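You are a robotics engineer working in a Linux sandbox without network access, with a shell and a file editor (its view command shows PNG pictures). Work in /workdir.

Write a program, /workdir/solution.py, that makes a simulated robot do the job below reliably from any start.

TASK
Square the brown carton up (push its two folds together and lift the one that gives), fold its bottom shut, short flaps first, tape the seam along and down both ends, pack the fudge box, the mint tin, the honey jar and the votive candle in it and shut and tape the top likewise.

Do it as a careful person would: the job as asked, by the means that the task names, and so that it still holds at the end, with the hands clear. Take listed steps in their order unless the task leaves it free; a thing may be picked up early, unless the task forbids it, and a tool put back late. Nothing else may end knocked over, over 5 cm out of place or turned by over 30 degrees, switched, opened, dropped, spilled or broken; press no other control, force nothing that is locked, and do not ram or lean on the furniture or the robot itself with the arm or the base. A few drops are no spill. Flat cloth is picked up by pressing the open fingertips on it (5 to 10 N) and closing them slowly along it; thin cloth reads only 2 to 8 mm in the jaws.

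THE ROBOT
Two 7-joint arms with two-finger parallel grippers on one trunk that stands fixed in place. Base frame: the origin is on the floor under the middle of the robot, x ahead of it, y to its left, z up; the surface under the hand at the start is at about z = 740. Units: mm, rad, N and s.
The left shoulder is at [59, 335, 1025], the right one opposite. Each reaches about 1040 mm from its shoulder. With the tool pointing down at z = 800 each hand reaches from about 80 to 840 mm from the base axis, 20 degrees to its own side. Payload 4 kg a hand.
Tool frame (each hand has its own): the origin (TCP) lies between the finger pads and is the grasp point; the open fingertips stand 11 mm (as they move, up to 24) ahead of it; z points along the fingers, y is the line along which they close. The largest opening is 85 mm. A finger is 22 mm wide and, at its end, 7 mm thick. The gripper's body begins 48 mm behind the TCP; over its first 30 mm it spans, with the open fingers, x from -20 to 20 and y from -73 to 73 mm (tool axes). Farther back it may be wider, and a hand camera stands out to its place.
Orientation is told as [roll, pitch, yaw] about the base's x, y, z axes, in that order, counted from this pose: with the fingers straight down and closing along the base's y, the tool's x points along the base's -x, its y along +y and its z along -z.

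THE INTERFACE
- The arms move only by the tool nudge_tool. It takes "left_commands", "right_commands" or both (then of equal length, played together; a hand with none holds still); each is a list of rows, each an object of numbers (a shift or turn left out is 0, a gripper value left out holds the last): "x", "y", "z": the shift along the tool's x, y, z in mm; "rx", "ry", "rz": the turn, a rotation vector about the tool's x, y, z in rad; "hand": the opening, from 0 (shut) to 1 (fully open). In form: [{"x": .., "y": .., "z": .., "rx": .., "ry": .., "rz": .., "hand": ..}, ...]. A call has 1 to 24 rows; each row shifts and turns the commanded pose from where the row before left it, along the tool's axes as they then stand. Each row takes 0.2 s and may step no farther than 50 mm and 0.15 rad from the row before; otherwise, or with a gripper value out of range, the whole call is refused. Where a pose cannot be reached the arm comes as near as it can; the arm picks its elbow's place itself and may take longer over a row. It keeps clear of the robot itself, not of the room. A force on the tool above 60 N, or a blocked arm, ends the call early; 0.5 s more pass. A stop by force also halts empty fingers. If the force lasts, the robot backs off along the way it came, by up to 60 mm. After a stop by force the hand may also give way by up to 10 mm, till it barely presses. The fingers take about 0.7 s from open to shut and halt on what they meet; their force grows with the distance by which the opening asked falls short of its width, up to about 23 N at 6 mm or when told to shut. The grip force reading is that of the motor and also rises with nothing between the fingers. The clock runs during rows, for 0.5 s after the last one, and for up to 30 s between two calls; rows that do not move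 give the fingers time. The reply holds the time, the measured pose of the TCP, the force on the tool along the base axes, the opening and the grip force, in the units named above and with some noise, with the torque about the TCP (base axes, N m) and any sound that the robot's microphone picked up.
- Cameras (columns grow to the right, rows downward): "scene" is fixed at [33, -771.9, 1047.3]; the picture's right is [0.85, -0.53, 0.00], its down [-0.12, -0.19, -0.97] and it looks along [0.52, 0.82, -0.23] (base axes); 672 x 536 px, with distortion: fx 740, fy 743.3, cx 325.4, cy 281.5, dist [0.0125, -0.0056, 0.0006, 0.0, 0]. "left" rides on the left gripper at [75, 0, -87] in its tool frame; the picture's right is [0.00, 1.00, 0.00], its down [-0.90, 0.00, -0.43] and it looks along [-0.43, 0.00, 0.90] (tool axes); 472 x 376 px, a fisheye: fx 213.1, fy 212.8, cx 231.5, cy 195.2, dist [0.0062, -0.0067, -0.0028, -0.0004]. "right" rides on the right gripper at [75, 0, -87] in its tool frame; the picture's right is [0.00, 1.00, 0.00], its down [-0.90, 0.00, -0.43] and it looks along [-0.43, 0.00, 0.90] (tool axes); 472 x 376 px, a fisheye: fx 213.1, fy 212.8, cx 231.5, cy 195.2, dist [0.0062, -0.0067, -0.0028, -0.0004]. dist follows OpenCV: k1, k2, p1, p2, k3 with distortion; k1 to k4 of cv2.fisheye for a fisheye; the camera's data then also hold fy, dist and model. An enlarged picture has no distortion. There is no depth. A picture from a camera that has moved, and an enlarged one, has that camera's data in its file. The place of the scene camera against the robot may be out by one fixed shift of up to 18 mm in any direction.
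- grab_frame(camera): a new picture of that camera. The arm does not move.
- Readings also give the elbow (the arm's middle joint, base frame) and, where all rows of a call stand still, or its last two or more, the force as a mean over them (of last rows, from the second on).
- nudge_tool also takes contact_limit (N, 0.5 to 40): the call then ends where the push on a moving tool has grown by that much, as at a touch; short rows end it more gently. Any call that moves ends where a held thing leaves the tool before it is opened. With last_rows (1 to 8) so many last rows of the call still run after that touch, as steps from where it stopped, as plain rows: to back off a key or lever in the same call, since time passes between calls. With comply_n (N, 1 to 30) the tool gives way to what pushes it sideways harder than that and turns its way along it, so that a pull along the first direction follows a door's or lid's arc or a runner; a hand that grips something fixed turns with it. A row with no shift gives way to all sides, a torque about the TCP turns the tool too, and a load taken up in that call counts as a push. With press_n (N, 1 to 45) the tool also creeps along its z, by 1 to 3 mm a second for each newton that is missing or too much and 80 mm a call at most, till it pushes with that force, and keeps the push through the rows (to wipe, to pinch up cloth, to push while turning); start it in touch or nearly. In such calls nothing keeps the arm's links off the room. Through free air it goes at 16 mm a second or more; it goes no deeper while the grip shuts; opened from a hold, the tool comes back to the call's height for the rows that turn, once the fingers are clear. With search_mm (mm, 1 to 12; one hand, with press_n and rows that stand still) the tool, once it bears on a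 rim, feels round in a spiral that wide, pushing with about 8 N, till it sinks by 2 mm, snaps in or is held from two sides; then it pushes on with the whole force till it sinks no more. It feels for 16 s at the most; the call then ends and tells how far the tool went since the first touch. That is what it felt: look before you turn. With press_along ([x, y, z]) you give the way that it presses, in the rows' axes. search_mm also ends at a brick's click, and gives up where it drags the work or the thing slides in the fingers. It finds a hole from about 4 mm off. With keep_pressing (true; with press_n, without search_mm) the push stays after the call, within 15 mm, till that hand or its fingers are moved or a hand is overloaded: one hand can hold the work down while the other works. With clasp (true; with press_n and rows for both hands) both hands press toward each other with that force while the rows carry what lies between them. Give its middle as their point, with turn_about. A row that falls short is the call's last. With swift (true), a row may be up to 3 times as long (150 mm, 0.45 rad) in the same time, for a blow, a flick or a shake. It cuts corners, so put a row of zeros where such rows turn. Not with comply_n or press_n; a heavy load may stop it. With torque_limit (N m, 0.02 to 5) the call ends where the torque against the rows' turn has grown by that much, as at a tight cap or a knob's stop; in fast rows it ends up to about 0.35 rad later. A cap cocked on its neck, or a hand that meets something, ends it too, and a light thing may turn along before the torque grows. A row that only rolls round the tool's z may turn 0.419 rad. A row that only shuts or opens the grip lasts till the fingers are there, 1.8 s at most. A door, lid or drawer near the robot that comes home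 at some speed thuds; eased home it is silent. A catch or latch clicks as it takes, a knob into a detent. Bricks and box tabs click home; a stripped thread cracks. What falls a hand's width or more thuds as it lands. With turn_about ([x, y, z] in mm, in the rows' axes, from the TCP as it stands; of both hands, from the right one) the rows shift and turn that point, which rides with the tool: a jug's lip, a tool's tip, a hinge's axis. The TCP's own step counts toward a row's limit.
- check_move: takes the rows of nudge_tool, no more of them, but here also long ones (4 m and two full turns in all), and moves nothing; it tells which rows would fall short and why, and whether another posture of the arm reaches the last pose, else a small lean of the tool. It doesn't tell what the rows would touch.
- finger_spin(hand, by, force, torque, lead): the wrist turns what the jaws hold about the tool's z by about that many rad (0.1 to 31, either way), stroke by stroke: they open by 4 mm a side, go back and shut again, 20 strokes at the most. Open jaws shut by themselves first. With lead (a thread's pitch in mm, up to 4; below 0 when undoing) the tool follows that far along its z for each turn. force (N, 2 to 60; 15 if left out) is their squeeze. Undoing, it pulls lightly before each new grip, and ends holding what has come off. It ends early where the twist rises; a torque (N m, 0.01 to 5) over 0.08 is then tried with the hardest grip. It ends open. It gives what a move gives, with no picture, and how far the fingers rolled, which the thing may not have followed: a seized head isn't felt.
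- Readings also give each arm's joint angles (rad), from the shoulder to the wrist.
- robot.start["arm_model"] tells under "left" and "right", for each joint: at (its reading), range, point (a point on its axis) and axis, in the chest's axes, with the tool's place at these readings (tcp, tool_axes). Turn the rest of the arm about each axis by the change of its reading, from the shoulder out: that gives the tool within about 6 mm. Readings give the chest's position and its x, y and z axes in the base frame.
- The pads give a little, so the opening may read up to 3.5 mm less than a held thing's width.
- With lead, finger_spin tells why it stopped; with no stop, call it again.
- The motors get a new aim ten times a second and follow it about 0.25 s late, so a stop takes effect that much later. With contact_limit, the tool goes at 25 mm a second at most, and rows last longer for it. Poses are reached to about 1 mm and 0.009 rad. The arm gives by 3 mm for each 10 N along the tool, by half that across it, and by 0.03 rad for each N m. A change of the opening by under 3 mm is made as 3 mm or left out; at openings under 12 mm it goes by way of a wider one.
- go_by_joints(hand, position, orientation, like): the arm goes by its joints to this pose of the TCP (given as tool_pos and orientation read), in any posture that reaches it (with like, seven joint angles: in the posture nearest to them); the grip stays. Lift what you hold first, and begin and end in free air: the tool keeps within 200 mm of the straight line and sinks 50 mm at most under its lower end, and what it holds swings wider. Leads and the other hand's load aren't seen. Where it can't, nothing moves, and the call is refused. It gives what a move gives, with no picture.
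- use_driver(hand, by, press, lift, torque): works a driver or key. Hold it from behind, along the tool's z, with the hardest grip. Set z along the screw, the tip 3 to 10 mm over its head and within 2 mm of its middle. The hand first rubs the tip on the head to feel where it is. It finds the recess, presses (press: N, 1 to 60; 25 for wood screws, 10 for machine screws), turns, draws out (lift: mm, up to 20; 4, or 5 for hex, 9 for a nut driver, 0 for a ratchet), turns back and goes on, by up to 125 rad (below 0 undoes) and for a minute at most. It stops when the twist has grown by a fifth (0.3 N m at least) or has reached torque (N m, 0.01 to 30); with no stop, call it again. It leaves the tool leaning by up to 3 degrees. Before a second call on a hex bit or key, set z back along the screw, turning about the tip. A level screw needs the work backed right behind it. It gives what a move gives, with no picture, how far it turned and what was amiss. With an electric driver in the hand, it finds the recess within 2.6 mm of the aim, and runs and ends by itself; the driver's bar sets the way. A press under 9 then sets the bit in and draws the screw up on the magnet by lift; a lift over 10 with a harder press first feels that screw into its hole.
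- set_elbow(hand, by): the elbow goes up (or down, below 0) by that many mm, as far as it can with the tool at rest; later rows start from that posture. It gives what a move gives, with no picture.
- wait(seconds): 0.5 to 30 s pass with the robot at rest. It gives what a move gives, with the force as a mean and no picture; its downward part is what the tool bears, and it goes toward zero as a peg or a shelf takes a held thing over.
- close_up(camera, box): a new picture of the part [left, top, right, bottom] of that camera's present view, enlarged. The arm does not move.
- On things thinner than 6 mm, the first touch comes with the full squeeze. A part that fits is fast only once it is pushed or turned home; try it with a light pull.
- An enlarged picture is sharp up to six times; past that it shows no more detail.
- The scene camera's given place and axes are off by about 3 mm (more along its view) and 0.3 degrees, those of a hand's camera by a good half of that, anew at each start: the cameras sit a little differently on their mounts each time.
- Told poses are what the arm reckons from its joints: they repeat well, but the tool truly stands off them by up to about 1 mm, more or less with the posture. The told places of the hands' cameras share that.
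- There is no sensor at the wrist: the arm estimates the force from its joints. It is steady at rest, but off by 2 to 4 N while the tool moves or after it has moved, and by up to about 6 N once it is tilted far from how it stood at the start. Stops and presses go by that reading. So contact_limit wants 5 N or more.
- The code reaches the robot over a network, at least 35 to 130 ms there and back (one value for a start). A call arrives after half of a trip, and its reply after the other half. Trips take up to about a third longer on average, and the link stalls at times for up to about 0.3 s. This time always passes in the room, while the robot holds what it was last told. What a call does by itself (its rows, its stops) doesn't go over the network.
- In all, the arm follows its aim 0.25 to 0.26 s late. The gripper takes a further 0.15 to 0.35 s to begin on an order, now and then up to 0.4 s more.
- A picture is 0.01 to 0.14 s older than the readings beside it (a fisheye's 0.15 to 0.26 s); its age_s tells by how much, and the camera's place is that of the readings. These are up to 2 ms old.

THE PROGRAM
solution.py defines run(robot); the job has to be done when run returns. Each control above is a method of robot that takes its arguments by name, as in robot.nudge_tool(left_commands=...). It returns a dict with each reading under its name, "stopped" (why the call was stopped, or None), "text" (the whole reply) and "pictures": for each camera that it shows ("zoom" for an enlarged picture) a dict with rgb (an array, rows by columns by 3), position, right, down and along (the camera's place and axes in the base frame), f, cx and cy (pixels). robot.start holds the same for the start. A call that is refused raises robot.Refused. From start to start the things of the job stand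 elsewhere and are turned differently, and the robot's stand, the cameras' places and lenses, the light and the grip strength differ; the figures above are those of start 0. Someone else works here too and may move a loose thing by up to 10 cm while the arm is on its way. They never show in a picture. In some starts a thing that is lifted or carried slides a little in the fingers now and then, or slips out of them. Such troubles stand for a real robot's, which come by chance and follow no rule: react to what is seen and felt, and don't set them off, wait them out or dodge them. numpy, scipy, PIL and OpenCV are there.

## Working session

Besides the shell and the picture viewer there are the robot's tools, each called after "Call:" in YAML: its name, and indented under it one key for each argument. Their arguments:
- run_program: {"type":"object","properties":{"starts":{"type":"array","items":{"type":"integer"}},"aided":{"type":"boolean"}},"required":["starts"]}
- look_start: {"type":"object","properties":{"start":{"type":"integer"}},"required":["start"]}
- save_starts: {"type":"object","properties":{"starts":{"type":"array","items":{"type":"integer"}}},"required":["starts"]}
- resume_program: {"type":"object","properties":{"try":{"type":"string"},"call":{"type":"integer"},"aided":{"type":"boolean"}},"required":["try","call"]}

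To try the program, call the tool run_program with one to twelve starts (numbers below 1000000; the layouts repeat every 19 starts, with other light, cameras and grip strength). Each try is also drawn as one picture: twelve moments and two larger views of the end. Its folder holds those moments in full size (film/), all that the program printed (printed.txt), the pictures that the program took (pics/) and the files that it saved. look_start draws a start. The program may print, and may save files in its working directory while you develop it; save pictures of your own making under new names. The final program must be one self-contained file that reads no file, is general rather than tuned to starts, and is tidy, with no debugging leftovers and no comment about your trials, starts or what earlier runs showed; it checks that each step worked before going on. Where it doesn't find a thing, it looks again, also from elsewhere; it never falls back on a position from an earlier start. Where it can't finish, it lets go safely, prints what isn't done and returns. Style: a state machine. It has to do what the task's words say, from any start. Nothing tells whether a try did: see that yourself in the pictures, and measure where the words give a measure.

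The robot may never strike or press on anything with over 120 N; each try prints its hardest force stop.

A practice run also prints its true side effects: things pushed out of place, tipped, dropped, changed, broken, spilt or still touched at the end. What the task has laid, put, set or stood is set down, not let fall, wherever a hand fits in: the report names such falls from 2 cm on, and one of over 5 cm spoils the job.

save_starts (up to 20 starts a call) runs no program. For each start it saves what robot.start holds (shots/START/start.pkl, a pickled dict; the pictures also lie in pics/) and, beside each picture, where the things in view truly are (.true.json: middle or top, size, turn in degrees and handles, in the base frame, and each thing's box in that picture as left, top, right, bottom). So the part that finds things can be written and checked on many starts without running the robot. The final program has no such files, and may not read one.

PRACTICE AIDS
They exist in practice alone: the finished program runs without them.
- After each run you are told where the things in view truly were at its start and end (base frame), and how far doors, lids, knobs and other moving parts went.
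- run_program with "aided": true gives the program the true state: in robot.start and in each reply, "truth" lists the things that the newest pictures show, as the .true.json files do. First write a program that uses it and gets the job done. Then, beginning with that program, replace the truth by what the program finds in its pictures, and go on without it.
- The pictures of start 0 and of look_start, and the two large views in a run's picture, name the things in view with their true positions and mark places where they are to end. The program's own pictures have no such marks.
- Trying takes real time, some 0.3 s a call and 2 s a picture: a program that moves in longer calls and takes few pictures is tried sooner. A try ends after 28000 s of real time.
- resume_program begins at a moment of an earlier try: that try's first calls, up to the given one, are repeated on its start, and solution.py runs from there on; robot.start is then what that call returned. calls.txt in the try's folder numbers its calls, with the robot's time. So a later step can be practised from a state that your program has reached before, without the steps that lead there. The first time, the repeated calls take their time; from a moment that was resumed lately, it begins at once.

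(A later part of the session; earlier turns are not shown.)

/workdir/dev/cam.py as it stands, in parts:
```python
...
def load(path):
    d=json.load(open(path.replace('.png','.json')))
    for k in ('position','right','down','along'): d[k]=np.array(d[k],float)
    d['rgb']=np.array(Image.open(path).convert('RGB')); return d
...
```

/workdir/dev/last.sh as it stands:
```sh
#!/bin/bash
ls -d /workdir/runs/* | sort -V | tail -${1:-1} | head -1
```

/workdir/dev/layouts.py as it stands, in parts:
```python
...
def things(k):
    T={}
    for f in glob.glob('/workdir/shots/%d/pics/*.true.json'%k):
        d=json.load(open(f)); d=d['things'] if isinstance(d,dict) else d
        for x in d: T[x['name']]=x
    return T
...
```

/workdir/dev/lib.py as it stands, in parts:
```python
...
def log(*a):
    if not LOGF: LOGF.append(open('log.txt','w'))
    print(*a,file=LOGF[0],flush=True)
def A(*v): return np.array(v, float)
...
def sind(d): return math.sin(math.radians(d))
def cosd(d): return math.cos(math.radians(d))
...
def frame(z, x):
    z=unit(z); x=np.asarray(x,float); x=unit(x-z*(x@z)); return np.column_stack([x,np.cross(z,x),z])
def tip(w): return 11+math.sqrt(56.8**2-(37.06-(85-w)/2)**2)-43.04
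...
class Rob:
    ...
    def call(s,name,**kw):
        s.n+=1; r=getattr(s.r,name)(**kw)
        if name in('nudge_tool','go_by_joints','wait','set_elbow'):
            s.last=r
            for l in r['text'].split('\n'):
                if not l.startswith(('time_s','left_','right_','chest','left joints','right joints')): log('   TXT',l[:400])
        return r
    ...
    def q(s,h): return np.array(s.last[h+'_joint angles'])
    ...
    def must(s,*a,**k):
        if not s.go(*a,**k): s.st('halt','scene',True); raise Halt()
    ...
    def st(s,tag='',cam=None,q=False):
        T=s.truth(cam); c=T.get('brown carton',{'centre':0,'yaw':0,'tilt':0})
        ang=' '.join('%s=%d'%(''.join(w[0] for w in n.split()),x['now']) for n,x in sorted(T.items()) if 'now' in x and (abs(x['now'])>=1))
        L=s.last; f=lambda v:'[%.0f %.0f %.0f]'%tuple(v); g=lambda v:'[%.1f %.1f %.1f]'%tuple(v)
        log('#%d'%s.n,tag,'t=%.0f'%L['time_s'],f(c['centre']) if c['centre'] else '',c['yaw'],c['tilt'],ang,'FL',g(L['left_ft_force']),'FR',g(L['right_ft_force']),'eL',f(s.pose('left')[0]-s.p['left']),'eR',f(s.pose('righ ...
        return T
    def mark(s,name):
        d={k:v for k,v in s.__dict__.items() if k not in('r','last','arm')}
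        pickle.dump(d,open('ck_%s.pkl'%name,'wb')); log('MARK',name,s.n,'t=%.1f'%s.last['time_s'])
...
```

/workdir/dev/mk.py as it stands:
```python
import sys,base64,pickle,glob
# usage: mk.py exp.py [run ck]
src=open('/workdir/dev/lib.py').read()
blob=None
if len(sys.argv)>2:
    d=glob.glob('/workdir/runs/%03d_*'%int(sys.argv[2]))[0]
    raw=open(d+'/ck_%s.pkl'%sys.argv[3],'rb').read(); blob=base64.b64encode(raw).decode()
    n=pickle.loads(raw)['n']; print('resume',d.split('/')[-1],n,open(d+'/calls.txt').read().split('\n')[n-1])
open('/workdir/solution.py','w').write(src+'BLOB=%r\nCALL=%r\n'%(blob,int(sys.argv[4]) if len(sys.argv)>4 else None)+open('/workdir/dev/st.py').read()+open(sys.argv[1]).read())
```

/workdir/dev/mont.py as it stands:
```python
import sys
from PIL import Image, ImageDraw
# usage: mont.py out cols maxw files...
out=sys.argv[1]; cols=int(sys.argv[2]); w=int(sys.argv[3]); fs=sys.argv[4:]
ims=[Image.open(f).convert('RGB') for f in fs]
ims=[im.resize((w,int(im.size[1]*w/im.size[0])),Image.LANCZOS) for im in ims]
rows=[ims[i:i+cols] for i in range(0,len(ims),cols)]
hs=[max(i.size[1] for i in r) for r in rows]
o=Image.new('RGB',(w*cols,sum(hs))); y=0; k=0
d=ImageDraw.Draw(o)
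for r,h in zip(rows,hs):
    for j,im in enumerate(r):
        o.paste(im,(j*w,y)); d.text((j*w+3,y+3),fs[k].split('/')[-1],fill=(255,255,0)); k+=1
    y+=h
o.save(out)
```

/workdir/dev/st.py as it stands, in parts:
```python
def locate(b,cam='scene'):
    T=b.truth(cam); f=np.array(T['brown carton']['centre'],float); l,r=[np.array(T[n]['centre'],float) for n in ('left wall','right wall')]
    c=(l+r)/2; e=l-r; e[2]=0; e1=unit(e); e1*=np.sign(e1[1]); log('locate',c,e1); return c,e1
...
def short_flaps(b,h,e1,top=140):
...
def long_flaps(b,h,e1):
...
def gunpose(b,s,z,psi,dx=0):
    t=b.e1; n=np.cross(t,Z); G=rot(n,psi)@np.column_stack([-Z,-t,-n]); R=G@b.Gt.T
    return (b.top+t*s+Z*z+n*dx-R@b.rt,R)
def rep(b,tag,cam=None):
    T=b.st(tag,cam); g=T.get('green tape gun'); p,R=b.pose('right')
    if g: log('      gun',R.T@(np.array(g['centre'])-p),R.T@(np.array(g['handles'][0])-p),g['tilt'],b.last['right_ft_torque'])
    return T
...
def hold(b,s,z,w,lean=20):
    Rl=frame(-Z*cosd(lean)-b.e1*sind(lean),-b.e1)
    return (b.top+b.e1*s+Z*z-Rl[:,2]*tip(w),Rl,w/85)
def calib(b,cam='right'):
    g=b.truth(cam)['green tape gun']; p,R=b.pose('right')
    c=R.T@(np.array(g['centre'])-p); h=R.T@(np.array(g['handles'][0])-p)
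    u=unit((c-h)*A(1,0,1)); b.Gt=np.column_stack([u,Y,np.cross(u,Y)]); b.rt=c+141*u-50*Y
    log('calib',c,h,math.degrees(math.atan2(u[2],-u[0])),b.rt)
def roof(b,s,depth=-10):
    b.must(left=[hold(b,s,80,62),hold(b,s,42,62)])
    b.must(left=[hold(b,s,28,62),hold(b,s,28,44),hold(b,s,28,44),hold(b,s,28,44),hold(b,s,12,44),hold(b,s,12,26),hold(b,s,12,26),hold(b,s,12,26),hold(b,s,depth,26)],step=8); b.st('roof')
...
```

```bash
cd /workdir; cat $(dev/last.sh)/log.txt | sed 's/bb=90//; s/FR.*eL/eL/; s/eR.*g /g /' | cut -c1-220
```

```text
locate [ 441. -172.  792.] [-0.04  1.    0.  ]
#128 look t=239 [518 -168 792] -88.0 90  bt=1 bw=91 fb=90 lw=88 rb=89 rw=88 FL [0.1 1.5 -0.8] eL [0 -0 0] g 85/0 0/19
#131 grip fudge box t=245 [518 -168 792] -88.0 90  bt=1 bw=91 fb=90 lw=88 rw=88 FL [2.2 1.1 5.0] eL [1 -0 2] g 50/23 0/18
#132 over t=248 [518 -168 792] -88.0 90  bt=1 bw=91 fb=90 lw=88 rb=89 rw=88 FL [1.5 0.4 -1.1] eL [1 0 -1] g 50/22 0/19 [ 0.68  1.01 -0.96  0.68  0.84  1.88  0.32] [-1.03  0.75 -1.52  1.44  0.75  1.63 -0.41]
#133 z 900 t=250 [518 -168 792] -88.0 90  bt=1 bw=91 fb=90 lw=88 rb=89 rw=88 FL [0.4 0.0 -1.9] eL [1 1 -1] g 50/23 0/19
#134 z 860 t=250 [518 -168 792] -88.0 90  bt=1 bw=91 fb=90 lw=88 rb=89 rw=88 FL [0.0 0.4 -0.4] eL [1 -0 -1] g 50/22 0/18
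#135 z 820 t=251 [518 -168 792] -88.0 90  bt=1 bw=91 fb=90 lw=88 rb=89 rw=88 FL [1.4 0.8 -1.0] eL [1 0 -0] g 50/22 0/18
#137 down t=253 [518 -168 792] -88.0 90  bt=1 bw=91 fb=90 lb=89 lw=88 rb=89 rw=88 FL [-0.3 2.1 4.1] eL [1 0 2] g 50/22 0/18
{'name': 'fudge box', 'centre': [439.0, -117.0, 762.0], 'size': [92.0, 50.0, 30.0], 'yaw': -88.0, 'tilt': 0, 'foot_top_z': [747.0, 777.0]}
#138 open t=254 [518 -168 792] -88.0 90  bt=1 bw=91 fb=90 lb=89 lw=88 rb=89 rw=88 FL [0.1 1.5 0.8] eL [1 0 2] g 58/0 0/19
#140 up t=257 [518 -168 792] -88.0 90  bt=1 bw=91 fb=90 lb=89 lw=88 rw=88 FL [1.5 0.4 -0.4] eL [1 0 0] g 58/0 0/19
      fudge box 55.03634005014005 -0.035691530512412376 762.0 0
      mint tin 274.00387974379066 -23.235186363580524 752.0 0
      honey jar 355.1307285985042 30.694716240674737 761.0 0
      votive candle 343.2811404683833 110.32252081386699 759.0 0
#143 grip mint tin t=263 [518 -168 792] -88.0 90  bt=1 bw=91 fb=90 lb=89 lw=88 rw=88 FL [4.1 1.9 12.8] eL [3 -1 7] g 0/19 0/18
#144 over t=268 [518 -168 792] -88.0 90  bt=1 bw=91 fb=90 lw=88 rb=89 rw=88 FL [2.2 1.6 -0.8] eL [2 1 0] g 0/19 0/19 [ 0.73  0.81 -0.39  0.93  0.1   1.15 -2.6 ] [-1.03  0.75 -1.52  1.44  0.75  1.63 -0.41]
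#145 z 900 t=270 [518 -168 792] -88.0 90  bt=1 bw=91 fb=90 lb=89 rb=89 rw=88 FL [1.2 1.6 -0.3] eL [1 0 0] g 0/19 0/19
#146 z 860 t=271 [518 -168 792] -88.0 90  bt=1 bw=91 fb=90 lb=89 rb=89 rw=88 FL [1.8 0.6 -0.7] eL [1 0 0] g 0/18 0/18
#147 z 820 t=272 [518 -168 792] -88.0 90  bt=1 bw=91 fb=90 lb=89 lw=88 rb=89 rw=88 FL [1.1 1.9 0.0] eL [1 0 0] g 0/18 0/18
#149 down t=273 [518 -168 792] -88.0 90  bt=1 bw=91 fb=90 lb=89 lw=88 rb=89 rw=88 FL [-0.1 5.7 8.5] eL [1 -1 6] g 0/13 0/19
{'name': 'mint tin', 'centre': [468.0, 61.0, 752.0], 'size': [52.0, 52.0, 25.0], 'yaw': 137.0, 'tilt': 0, 'foot_top_z': [740.0, 765.0]}
#150 open t=276 [518 -168 792] -88.0 90  bt=1 bw=91 fb=90 lb=89 lw=88 rb=89 rw=88 FL [2.7 1.4 -0.4] eL [1 -1 6] g 60/0 0/18
#152 up t=279 [518 -168 792] -88.0 90  bt=1 bw=91 fb=90 lw=88 rb=89 rw=88 FL [2.5 1.7 -0.9] eL [1 0 -0] g 60/0 0/19
      fudge box 55.03634005014005 -0.035691530512412376 762.0 0
      mint tin 231.8878737391439 35.29892367677595 752.0 0
      honey jar 355.1307285985042 30.694716240674737 761.0 0
      votive candle 343.2811404683833 110.32252081386699 759.0 0
#155 grip honey jar t=285 [518 -168 792] -88.0 90  bt=1 fb=90 lb=89 lw=88 rw=88 FL [1.8 1.1 0.1] eL [-0 0 -0] g 44/22 0/19
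#156 over t=289 [518 -168 792] -88.0 90  bt=1 bw=91 fb=90 lw=88 rb=89 rw=88 FL [1.8 1.5 -0.8] eL [1 -0 -1] g 44/23 0/18 [ 0.72  0.95 -0.89  0.79  0.93  1.56  0.22] [-1.03  0.75 -1.52  1.44  0.75  1.63 -0.41]
#157 z 900 t=292 [518 -168 792] -88.0 90  bt=1 bw=91 fb=90 lw=88 rb=89 rw=88 FL [0.6 0.4 -1.7] eL [0 -1 0] g 44/23 0/19
#158 z 860 t=293 [518 -168 792] -88.0 90  bt=1 bw=91 fb=90 lb=89 rb=89 rw=88 FL [-0.2 1.5 -0.5] eL [1 -0 -0] g 44/23 0/18
#159 z 820 t=294 [518 -168 792] -88.0 90  bt=1 bw=91 fb=90 lb=89 lw=88 rb=89 rt=-2 rw=88 FL [-0.3 1.0 -1.1] eL [1 0 0] g 44/23 0/18
#161 down t=295 [518 -172 792] -88.0 90  bt=1 bw=91 fb=90 lb=89 lw=88 rb=89 rt=-3 rw=88 FL [0.7 1.5 -0.6] eL [1 -0 0] g 44/22 0/19
{'name': 'honey jar', 'centre': [473.0, -192.0, 772.0], 'size': [44.0, 44.0, 42.0], 'yaw': 176.0, 'tilt': 14, 'foot_top_z': [746.0, 798.0]}
#162 open t=296 [519 -172 792] -88.0 90  bt=1 bw=91 fb=90 lb=89 lw=88 rb=89 rt=-2 rw=88 FL [0.0 1.3 -0.8] eL [1 -0 0] g 52/0 0/18
#164 up t=299 [520 -172 792] -88.0 90  bt=1 bw=91 fb=90 lw=88 rb=89 rt=-1 rw=88 FL [1.2 1.3 -1.0] eL [1 1 -1] g 52/0 0/18
      fudge box 51.00319710223744 0.8209052017854872 762.0 0
      mint tin 231.8878737391439 35.29892367677595 752.0 0
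      honey jar -17.20331770698282 33.407272559618086 765.0 0
      votive candle 343.2811404683833 110.32252081386699 759.0 0
#167 grip votive candle t=305 [520 -172 792] -88.0 90 bt=1 fb=90 lb=89 lw=88 rt=-1 rw=88 FL [1.6 1.5 -1.2] eL [-0 0 -1] g 44/22 0/18
#168 over t=309 [520 -172 792] -88.0 90  bt=1 bw=91 fb=90 lw=88 rb=89 rt=-1 rw=88 FL [1.9 1.2 -1.0] eL [1 0 -2] g 44/23 0/18 [ 0.77  1.14 -0.98  0.31  0.66  1.93  0.43] [-1.03  0.75 -1.51  1.44  0.75  1.63 -0.41]
#169 z 900 t=311 [520 -172 792] -88.0 90  bt=1 bw=91 fb=90 lw=88 rb=89 rt=-1 rw=88 FL [2.6 0.4 0.2] eL [1 -0 -1] g 44/23 0/18
#170 z 860 t=312 [519 -172 792] -88.0 90  bw=91 fb=90 lw=88 rb=89 rt=-1 rw=88 FL [1.2 1.1 -0.1] eL [1 0 -1] g 44/23 0/19
#171 z 820 t=313 [519 -172 792] -88.0 90  bt=-1 bw=91 fb=90 lb=89 lw=88 rb=89 rt=-1 rw=88 FL [1.4 0.2 -0.4] eL [1 0 -1] g 44/23 0/19
#173 down t=315 [519 -174 792] -88.0 90  bt=-1 bw=91 fb=90 lb=89 lw=88 rb=89 rt=-1 rw=88 FL [2.5 1.7 -0.8] eL [1 -0 -0] g 44/23 0/19
{'name': 'votive candle', 'centre': [411.0, -194.0, 770.0], 'size': [44.0, 44.0, 39.0], 'yaw': -179.0, 'tilt': 14, 'foot_top_z': [746.0, 795.0]}
#174 open t=317 [516 -175 792] -89.0 90  bt=-1 bw=91 fb=90 lb=89 lw=88 rb=89 rt=-1 rw=88 FL [2.9 0.5 0.6] eL [1 -0 -0] g 52/0 0/18
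#176 up t=319 [515 -175 792] -89.0 90  bt=-1 bw=91 fb=90 lw=88 rb=89 rt=-1 rw=88 FL [2.1 0.6 -1.1] eL [1 0 -0] g 53/0 0/18
      fudge box 49.11154598507958 -2.2485664222819866 762.0 0
      mint tin 231.8878737391439 35.29892367677595 752.0 0
      honey jar -19.23773494619033 34.335252352940806 765.0 0
      votive candle -19.701724842851693 -36.726584897272446 763.0 0
MARK packed 176 t=319.1
```

View /workdir/runs/044_start0/film.png

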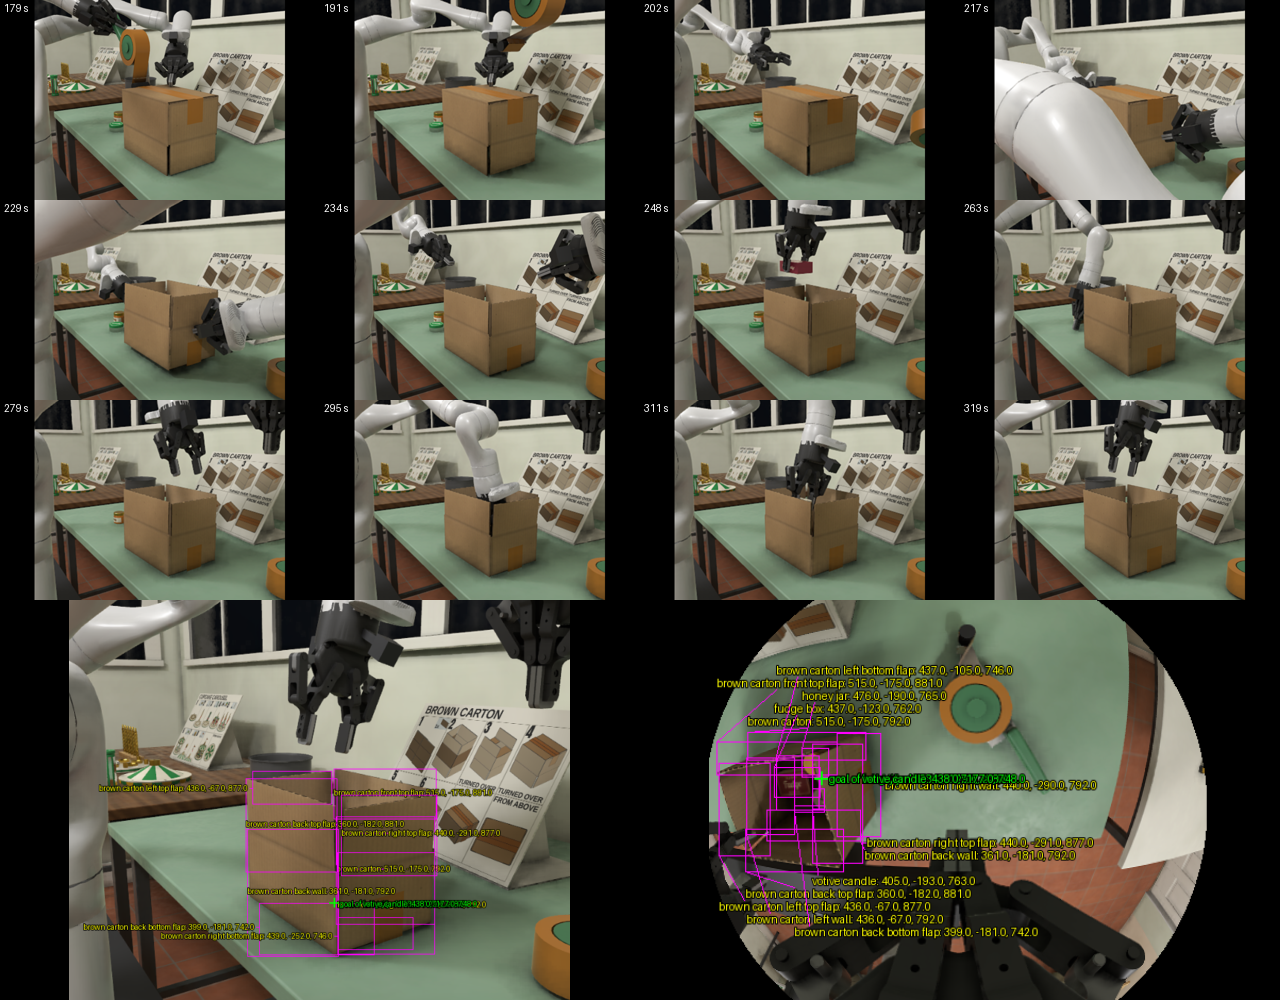

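```bash
cd /workdir; ls runs/044_start0/pics | grep png; python3 dev/mont.py pics/m.png 3 472 $(ls runs/044_start0/pics/*_left.png | sed -n '1p;3p;4p;5p;7p;9p')
```

```text
164_scene.png
166_left.png
176_left.png
179_left.png
189_left.png
193_left.png
203_left.png
206_left.png
216_left.png
219_left.png
```

View /workdir/pics/m.png

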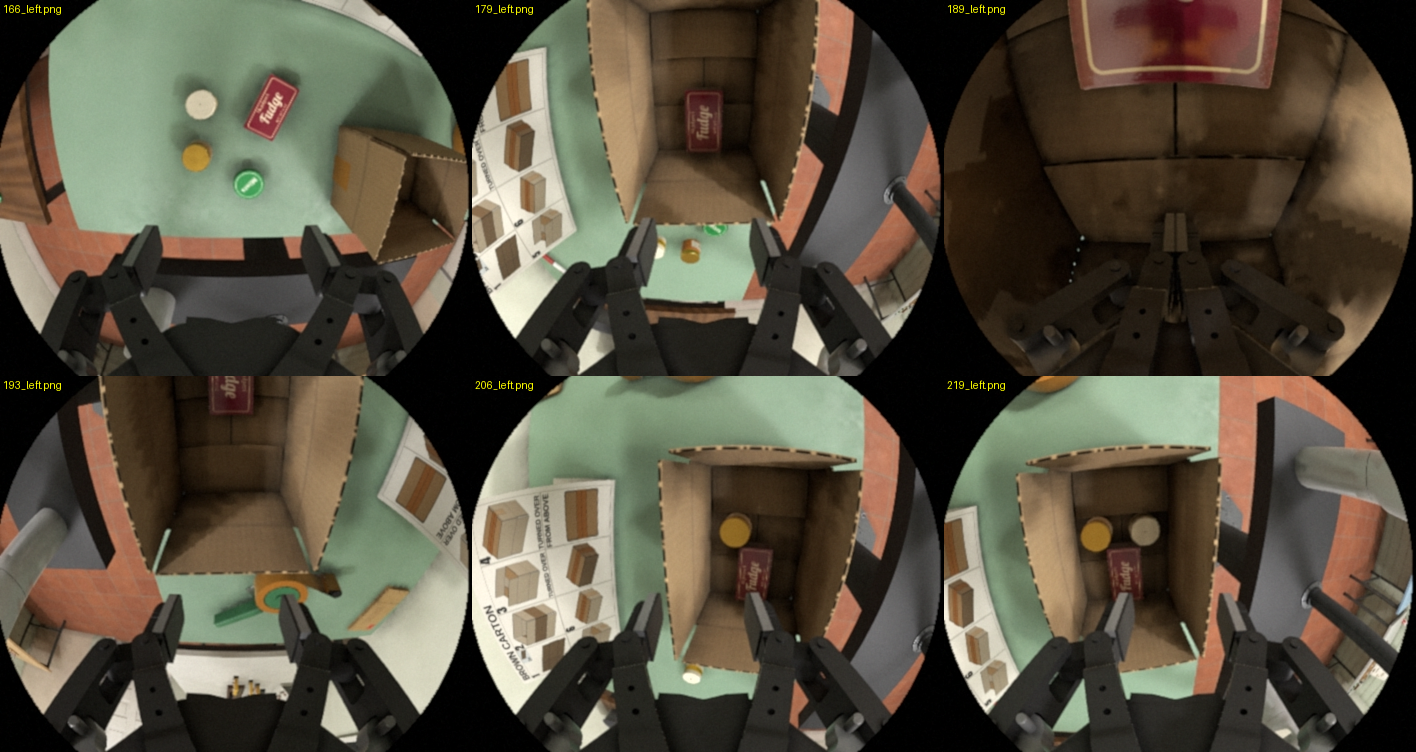

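```bash
cd /workdir; cat > dev/e5.py <<'EOF'
def main(b):
    b.must(left=[(A(470,0,1020),frame(-Z,X),0)],right=[(None,None,0)])
    c,e1=locate(b); c[2]=0
    short_flaps(b,c+Z*839,e1,150)
    long_flaps(b,c+Z*843,e1); b.mark('long')
    b.top=A(c[0],c[1],846); b.e1=t=e1; n=np.cross(t,Z)
    gu=A(cosd(36),sind(36),0); gw=np.cross(Z,gu); g0=A(529,-510,769)
    p=g0-gu*70-gw*17+Z*7; R=frame(-Z,-gu)
    b.must(right=[(b.p['right']-Y*100+Z*60,None),(p+Z*250,R,0.6),(p+Z*80,R)]); T=b.st('above','right',q=True)
    b.must(right=[(p,R)],step=25); b.must(right=[(None,None,0)]); b.call('wait',seconds=0.5)
    b.must(right=[(p+Z*150,R)],step=15); b.must(right=[(p+Z*330,R)]); T=rep(b,'lift','right')
    b.must(right=[(A(480,-480,1110),frame(-Z,X))],left=[hold(b,0,120,62)],ang=0.12); calib(b)
    G=lambda s,z,psi:gunpose(b,s,z,psi)
    b.must(right=[G(-190,60,30),G(-160,-40,56)],ang=0.12); rep(b,'near','scene'); calib(b); log(b.q('right'),b.last['right_elbow'])
    roof(b,0); b.st('pic','left'); b.mark('hold')
    b.must(right=[G(-134,-40,56)],step=20); b.must(right=[G(-120,-40,56)],step=5); rep(b,'wall')
    b.must(right=[G(-120,-4,56)],step=8); rep(b,'edge')
    b.must(right=[G(-113.5-7*cosd(a),7*sind(a),psi) for a,psi in ((30,50),(60,42),(90,30))]+[G(-90,6,25),G(-60,6,20)],step=12,ang=0.1); rep(b,'s -60','scene')
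    az,el=45,33; back=(t*cosd(az)+n*sind(az))*cosd(el)+Z*sind(el); Rb=frame(-back,Z)
    Lp=lambda z:(b.top+t*55+n*55+back*tip(0)+Z*z+Rb[:,0]*10,Rb,0)
    b.must(left=[hold(b,0,25,40),hold(b,50,60,40),Lp(60),Lp(10)]); b.must(left=[Lp(-13)],step=6); b.st('brace','scene',q=True)
    b.must(right=[G(0,6,15),G(50,7,10),G(80,8,5),G(105,9,-10)],step=14); rep(b,'end'); log(b.q('right'),b.last['right_elbow'])
    b.must(right=[G(113,10,-25)]+[G(113.5+12*sind(a),12*cosd(a),psi) for a,psi in ((30,-35),(60,-42),(90,-48))],step=15,ang=0.1); rep(b,'a90','left')
    for s,z in ((116,-8),(112,-14),(110,-24),(110,-36),(110,-50)):
        b.must(right=[G(s,z,-50)],step=6); rep(b,'s %d z %d'%(s,z))
    b.must(right=[G(120,-50,-46),G(126,-50,-36),G(134,-50,-26)],step=10,ang=0.08); b.st('cut')
    b.must(right=[G(170,-30,-26),G(170,60,-10),G(-100,120,10)]); b.must(left=[Lp(40)])
    b.must(left=[(b.top+A(30,220,60),frame(A(0,-.95,-.2),A(0,0,1)),1)]); b.st('pic','left'); b.mark('taped')
EOF
python3 dev/mk.py dev/e5.py 44 packed; cat > dev/lg.sh <<'EOF'
#!/bin/bash
cat $(/workdir/dev/last.sh)/log.txt | grep -v '^      gun' | sed 's/ bb=[0-9]*//; s/ fb=[0-9]*//; s/ bw=[0-9]*//; s/ lb=[0-9]*//; s/ rb=[0-9]*//; s/ lw=[0-9]*//' | cut -c1-${1:-230}
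EOF
chmod +x dev/lg.sh
```

```text
resume 044_start0 176 176 319.1 s grab_frame
```

Call:
resume_program:
  try: "044_start0"
  call: 176
  aided: true

```text
start 0: the program ran to its end; ended at 337 s after 12 calls; force stops 0; side effects: none; picture: runs/045_start0/film.png
truly, at the start (base frame, mm): brown carton middle [431.0, -118.0, 742.0], turned -86.0 degrees; fudge box middle [534.0, 71.0, 755.0], turned -25.0 degrees; brown carton inside top [386.0, -121.0, 818.0], turned -86.0 degrees; mint tin middle [408.0, 101.0, 752.0], turned 139.0 degrees; honey jar middle [459.0, 184.0, 761.0], turned -97.0 degrees; votive candle middle [539.0, 175.0, 759.0], turned -90.0 degrees; brown carton back top flap middle [530.0, -261.0, 751.0], turned to 0.0 degrees (shut 90.0, open 0.0); brown carton back wall middle [442.0, -268.0, 751.0], turned to 178.0 degrees (shut 90.0, open 0.0); brown carton right top flap middle [529.0, -296.0, 744.0], turned to -0.0 degrees (shut 90.0, open 0.0); brown carton right wall middle [444.0, -303.0, 744.0], turned to 2.0 degrees (shut 90.0, open 0.0); brown carton front top flap middle [519.0, -112.0, 742.0], turned to 0.0 degrees (shut 90.0, open 0.0); brown carton left top flap middle [513.0, -77.0, 748.0], turned to 0.0 degrees (shut 90.0, open 0.0); brown carton left wall middle [428.0, -83.0, 748.0], turned to 2.0 degrees (shut 90.0, open 0.0); brown carton back bottom flap middle [353.0, -274.0, 751.0], turned to 0.0 degrees (shut 90.0, open 0.0); brown carton right bottom flap middle [360.0, -309.0, 744.0], turned to -0.0 degrees (shut 90.0, open 0.0); brown carton front bottom flap middle [342.0, -125.0, 742.0], turned to 0.0 degrees (shut 90.0, open 0.0)
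truly, at the end (base frame, mm): brown carton middle [559.0, -150.0, 792.0], turned -67.0 degrees; fudge box middle [467.0, -128.0, 762.0], turned -70.0 degrees; brown carton inside top [489.0, -180.0, 748.0], turned -67.0 degrees; mint tin middle [468.0, 61.0, 752.0], turned 137.0 degrees; honey jar middle [518.0, -181.0, 765.0], turned 173.0 degrees; votive candle middle [460.0, -205.0, 763.0], turned -160.0 degrees; brown carton front top flap middle [539.0, -158.0, 874.0], turned to 35.0 degrees (shut 90.0, open 0.0); brown carton back top flap middle [429.0, -202.0, 879.0], turned to 21.2 degrees (shut 90.0, open 0.0); brown carton left top flap middle [458.0, -111.0, 842.0], turned to 85.7 degrees (shut 90.0, open 0.0); brown carton back wall middle [417.0, -207.0, 792.0], turned to 88.7 degrees (shut 90.0, open 0.0); brown carton right top flap middle [518.0, -246.0, 841.0], turned to 87.2 degrees (shut 90.0, open 0.0); brown carton left wall middle [443.0, -76.0, 792.0], turned to 91.3 degrees (shut 90.0, open 0.0); brown carton front bottom flap middle [524.0, -165.0, 742.0], turned to 90.1 degrees (shut 90.0, open 0.0); brown carton left bottom flap middle [458.0, -111.0, 745.0], turned to 89.8 degrees (shut 90.0, open 0.0); brown carton back bottom flap middle [452.0, -192.0, 742.0], turned to 90.1 degrees (shut 90.0, open 0.0); brown carton right wall middle [532.0, -281.0, 792.0], turned to 91.3 degrees (shut 90.0, open 0.0)
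truly, parts that move: brown carton back top flap turns from 90 (shut) to 0 (open) degrees: 0 at the start, -2 to 21.2 on the way, 21.2 at the end; brown carton back wall turns from 90 (shut) to 0 (open) degrees: 178 at the start, 88.7 to 178 on the way, 88.7 at the end; brown carton right top flap turns from 90 (shut) to 0 (open) degrees: -0 at the start, -3.6 to 146.3 on the way, 87.2 at the end; brown carton right wall turns from 90 (shut) to 0 (open) degrees: 2 at the start, 2 to 91.3 on the way, 91.3 at the end; brown carton front top flap turns from 90 (shut) to 0 (open) degrees: 0 at the start, -1.5 to 35 on the way, 35 at the end; brown carton left top flap turns from 90 (shut) to 0 (open) degrees: 0 at the start, 0 to 138.2 on the way, 85.7 at the end; brown carton left wall turns from 90 (shut) to 0 (open) degrees: 2 at the start, 2 to 91.3 on the way, 91.3 at the end; brown carton back bottom flap turns from 90 (shut) to 0 (open) degrees: 0 at the start, 0 to 90.2 on the way, 90.1 at the end
```

```bash
cd /workdir; dev/lg.sh
```

```text
locate [ 442. -180.  792.] [-0.03  1.    0.  ]
#180 at short t=321 [519 -176 792] -88.0 90 bt=-1 ft=-1 rt=-1 rw=88 FL [1.7 0.8 0.1] FR [-0.7 -0.9 1.5] eL [2 -2 8] eR [1 1 1] g 0/19 0/19 [ 0.55  0.68 -0.43  1.35  0.3   1.17 -2.61] [-0.65  0.55 -1.    1.88  0.54  1.02 -2.13]
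#182 short t=324 [520 -176 792] -88.0 90 bt=-1 ft=-1 lt=137 rt=146 rw=88 FL [0.9 -3.3 2.0] FR [3.9 2.7 2.6] eL [2 -4 7] eR [1 1 1] g 0/13 0/13
#184 short rest t=331 [520 -176 792] -88.0 90 bt=-1 ft=-1 lt=80 rt=85 rw=88 FL [1.9 1.7 -2.0] FR [0.6 -0.9 -2.0] eL [2 -1 7] eR [1 0 1] g 0/18 0/19
#186 at long t=334 [520 -176 792] -88.0 90 bt=-1 ft=-1 lt=80 rt=85 rw=88 FL [2.4 2.0 -1.3] FR [-0.7 -0.6 -2.7] eL [3 -1 8] eR [1 1 1] g 0/18 0/19 [ 0.17  0.96 -0.96  1.22  0.49  0.86 -1.  ] [-0.84  0.36 -0.9   2.22 -0.37  0.72 -2.
   TXT stops so far: 1
   TXT stopped in row 12 (right hand): the arm was blocked; the commanded pose is now the measured one
STOP stopped in row 12 (right hand): the arm was blocked; the commanded pose is now the measured one
#188 halt t=337 [559 -150 792] -67.0 90 bt=21 ft=35 lt=85 rt=87 rw=91 FL [0.3 1.7 -4.2] FR [0.5 -1.2 -0.2] eL [0 0 0] eR [0 0 0] g 0/18 0/19 [ 0.13  0.99 -1.02  1.34  0.44  0.81 -0.98] [-0.69  0.46 -0.75  2.22 -0.47  0.64 -2.73]
HALT
```

```bash
cd /workdir; python3 dev/mont.py pics/m.png 3 520 $(ls runs/045_start0/pics/*_scene.png | tail -3); sed -n '170,190p' runs/045_start0/calls.txt; cat runs/045_start0/printed.txt | head
```

```text
170 307.6 s nudge_tool
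171 309.3 s nudge_tool
172 310.5 s nudge_tool
173 310.6 s grab_frame
174 312.6 s nudge_tool
175 314.8 s nudge_tool
176 314.8 s grab_frame
177 317.6 s nudge_tool
178 317.6 s grab_frame
179 321.0 s nudge_tool
180 321.0 s grab_frame
181 324.4 s nudge_tool
182 324.4 s grab_frame
183 329.0 s wait
184 330.9 s nudge_tool
185 334.4 s nudge_tool
186 334.4 s grab_frame
187 337.2 s nudge_tool
188 337.3 s grab_frame
```

View /workdir/pics/m.png

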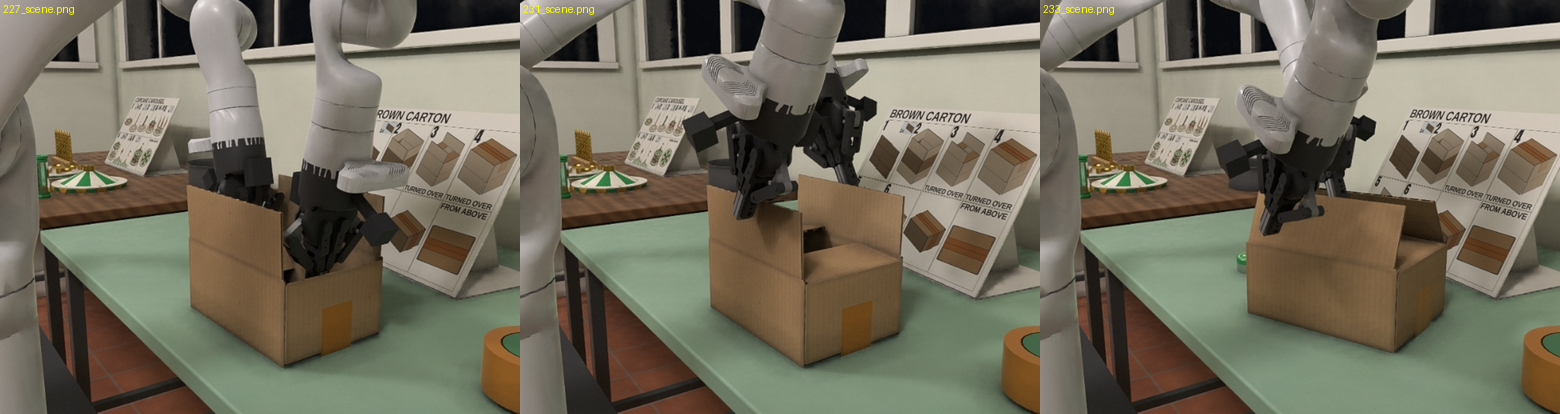

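```bash
cd /workdir; python3 dev/mont.py pics/m.png 5 380 $(for k in $(seq 0 18); do echo shots/$k/pics/000_right.png; done)
```

```text
(no output)
```

View /workdir/pics/m.png

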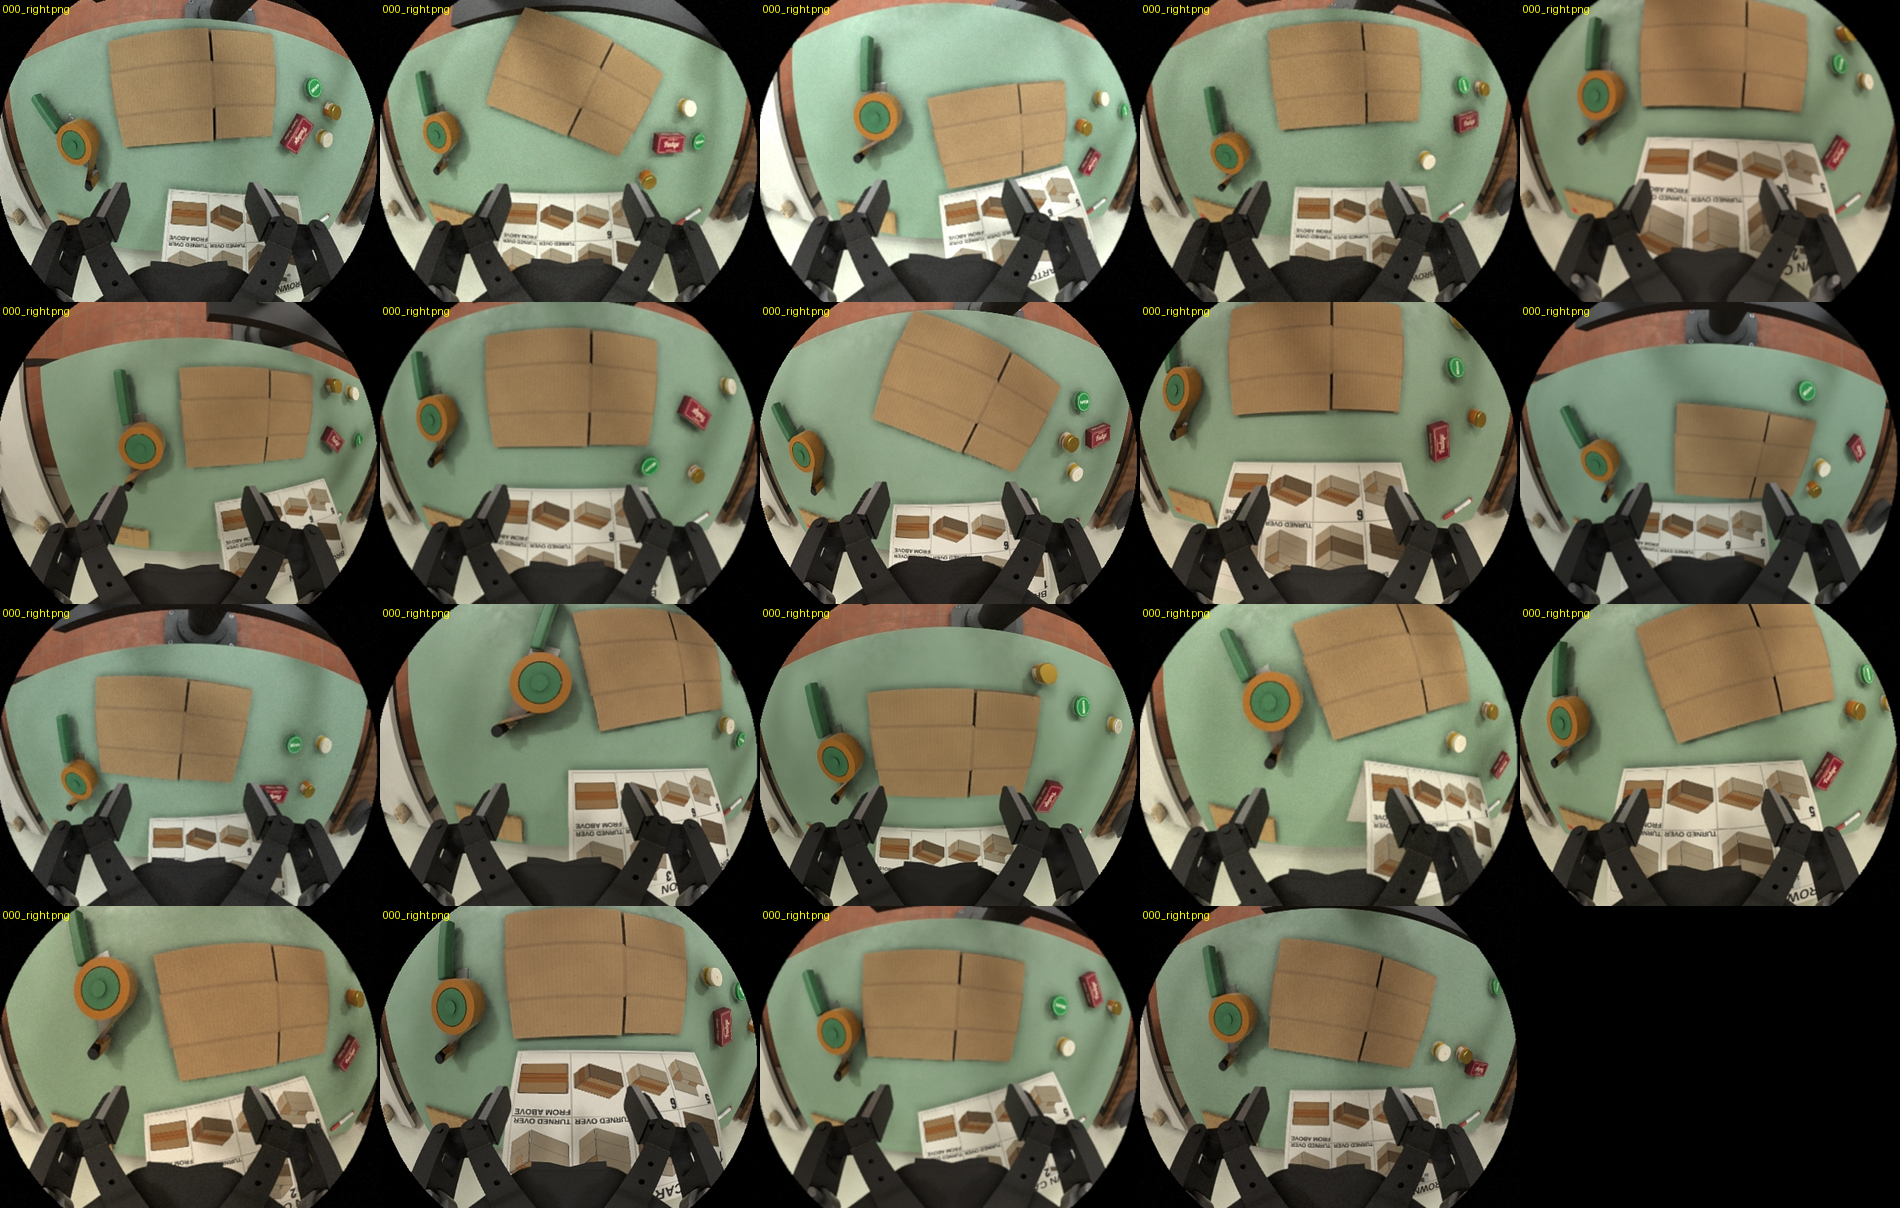

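```bash
cd /workdir/dev; python3 - <<'EOF'
from layouts import *
import pickle
for k in range(19):
    T=things(k); s=pickle.load(open('/workdir/shots/%d/start.pkl'%k,'rb'))
    f=lambda n:'(%4d,%4d)'%tuple(T[n]['centre'][:2]) if n in T else '(   ?,   ?)'
    y=lambda n:'%4d'%T[n]['yaw'] if n in T else '   ?'
    print('%2d'%k,'C',f('brown carton'),'%3d'%(T['brown carton']['yaw']+90),'G',f('green tape gun'),y('green tape gun'),'L',f('leaflet'),y('leaflet'),'F',f('fudge box'),y('fudge box'),'T',f('mint tin'),'J',f('honey jar'),'V',f('votive candle'),'hL',np.round(s['left_tool_pos']).astype(int),'hR',np.round(s['right_tool_pos']).astype(int))
print(set(n for k in range(19) for n in things(k) if 'carton' not in n)); print(things(1)['leaflet'])
EOF
python3 layouts.py >/dev/null
```

```text
 0 C ( 431,-118)   4 G (   ?,   ?)    ? L (   ?,   ?)    ? F ( 534,  71)  -25 T ( 408, 101) J ( 459, 184) V ( 539, 175) hL [ 492  233 1044] hR [ 500 -214 1035]
 1 C ( 387, -66) -24 G (   ?,   ?)    ? L (   ?,   ?)    ? F ( 497, 124)   94 T ( 487, 235) J ( 610,  76) V ( 394, 161) hL [534 328 978] hR [ 432 -157 1056]
 2 C ( 543,-250)  12 G ( 466,-649)   -3 L (   ?,   ?)    ? F ( 636,   7)  -19 T ( 429, 149) J ( 517, -81) V ( 418, -17) hL [ 453   76 1080] hR [ 505 -484 1057]
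 3 C ( 392, -99)   4 G ( 556,-506)    3 L ( 817,-114)  -91 F ( 490, 198)  110 T ( 384, 156) J ( 376, 245) V ( 620,  64) hL [ 495  224 1007] hR [ 493 -228 1069]
 4 C ( 374, -35)  -2 G ( 415,-397)   -4 L ( 671, -88)  -92 F ( 603, 212)  156 T ( 361, 170) J ( 269, 194) V ( 381, 281) hL [534 328 983] hR [ 520 -156 1019]
 5 C ( 417,-267)   4 G ( 454,-636)    5 L ( 748,-205)  -80 F ( 464, -42)   66 T ( 452, 122) J ( 294, -90) V ( 295,  16) hL [ 541  -53 1062] hR [ 419 -517 1068]
 6 C ( 435,-125)   0 G ( 439,-541)   10 L ( 779,-200)  -90 F ( 465, 105) -111 T ( 608,  -8) J ( 637, 164) V ( 367, 227) hL [ 502  209 1008] hR [ 500 -213 1016]
 7 C ( 502,-146) -23 G (   ?,   ?)    ? L ( 854,-205)  -88 F ( 540, 170)  110 T ( 455,  71) J ( 565,  44) V ( 656, 103) hL [ 499  215 1042] hR [ 522 -268 1018]
 8 C ( 385, -75)   0 G (   ?,   ?)    ? L ( 729,-150)  -90 F ( 570, 153) -160 T ( 381, 174) J ( 494, 275) V ( 243, 197) hL [ 496  221 1063] hR [ 529 -124 1014]
 9 C ( 566,  84)  -5 G (   ?,   ?)    ? L (   ?,   ?)    ? F ( 519, 400) -129 T ( 371, 146) J ( 661, 246) V ( 583, 252) hL [570 491 985] hR [ 450  -95 1051]
10 C ( 494, -64)  -6 G ( 573,-411)   -6 L (   ?,   ?)    ? F ( 671, 163)  -94 T ( 508, 191) J ( 660, 296) V ( 502, 307) hL [ 477  326 1012] hR [ 449  -96 1045]
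11 C ( 345,-185)  13 G ( 391,-519)  -16 L ( 720,-260)  -90 F ( 286,  29)  -17 T ( 517,  77) J ( 345, 124) V ( 482, -32) hL [ 534  103 1023] hR [ 507 -476 1003]
12 C ( 538,-159)   0 G (   ?,   ?)    ? L (   ?,   ?)    ? F ( 675,  30)  -13 T ( 417,  68) J ( 363, -56) V ( 446, 231) hL [ 434  150 1056] hR [ 479 -257 1001]
13 C ( 344,-186)  19 G ( 430,-526)   24 L ( 721,-124)  -98 F ( 607, 204)  -28 T ( 345, 160) J ( 438,  36) V ( 536, -82) hL [ 540   61 1083] hR [ 507 -404 1005]
14 C ( 324, -94)  18 G (   ?,   ?)    ? L ( 670,-221)  -87 F ( 590,  67)  159 T ( 319, 152) J ( 421, 112) V ( 372, 280) hL [ 485  245 1075] hR [ 486 -244  986]
15 C ( 485,-156)  10 G ( 425,-534)   15 L ( 798,-253)  -75 F ( 581,  67)  152 T ( 319,  51) J ( 428,  45) V ( 312, 131) hL [ 450   94 1028] hR [ 539 -375  972]
16 C ( 445,-203)   2 G ( 464,-574)   -1 L ( 706,-240)  -90 F ( 530,  53) -156 T ( 419, 113) J ( 504, 241) V ( 416, -24) hL [ 447  106 1067] hR [ 557 -350  982]
17 C ( 444,-214)  -3 G ( 446,-563)   19 L ( 766,-133)  -71 F ( 352, 119) -146 T ( 416,  -1) J ( 381, 242) V ( 523,  44) hL [ 524  144 1010] hR [ 468 -277 1038]
18 C ( 426,-175) -10 G ( 389,-541)   10 L ( 729,-200)  -90 F ( 563, 183)  -95 T ( 288, 199) J ( 516,  86) V ( 509,  -9) hL [ 450   97 1044] hR [ 445 -313 1036]
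{'fudge box', 'honey jar', 'votive candle', 'green tape gun', 'marker pen', 'leaflet', 'mint tin'}Traceback (most recent call last):
  File "<stdin>", line 8, in <module>
KeyError: 'leaflet'
```

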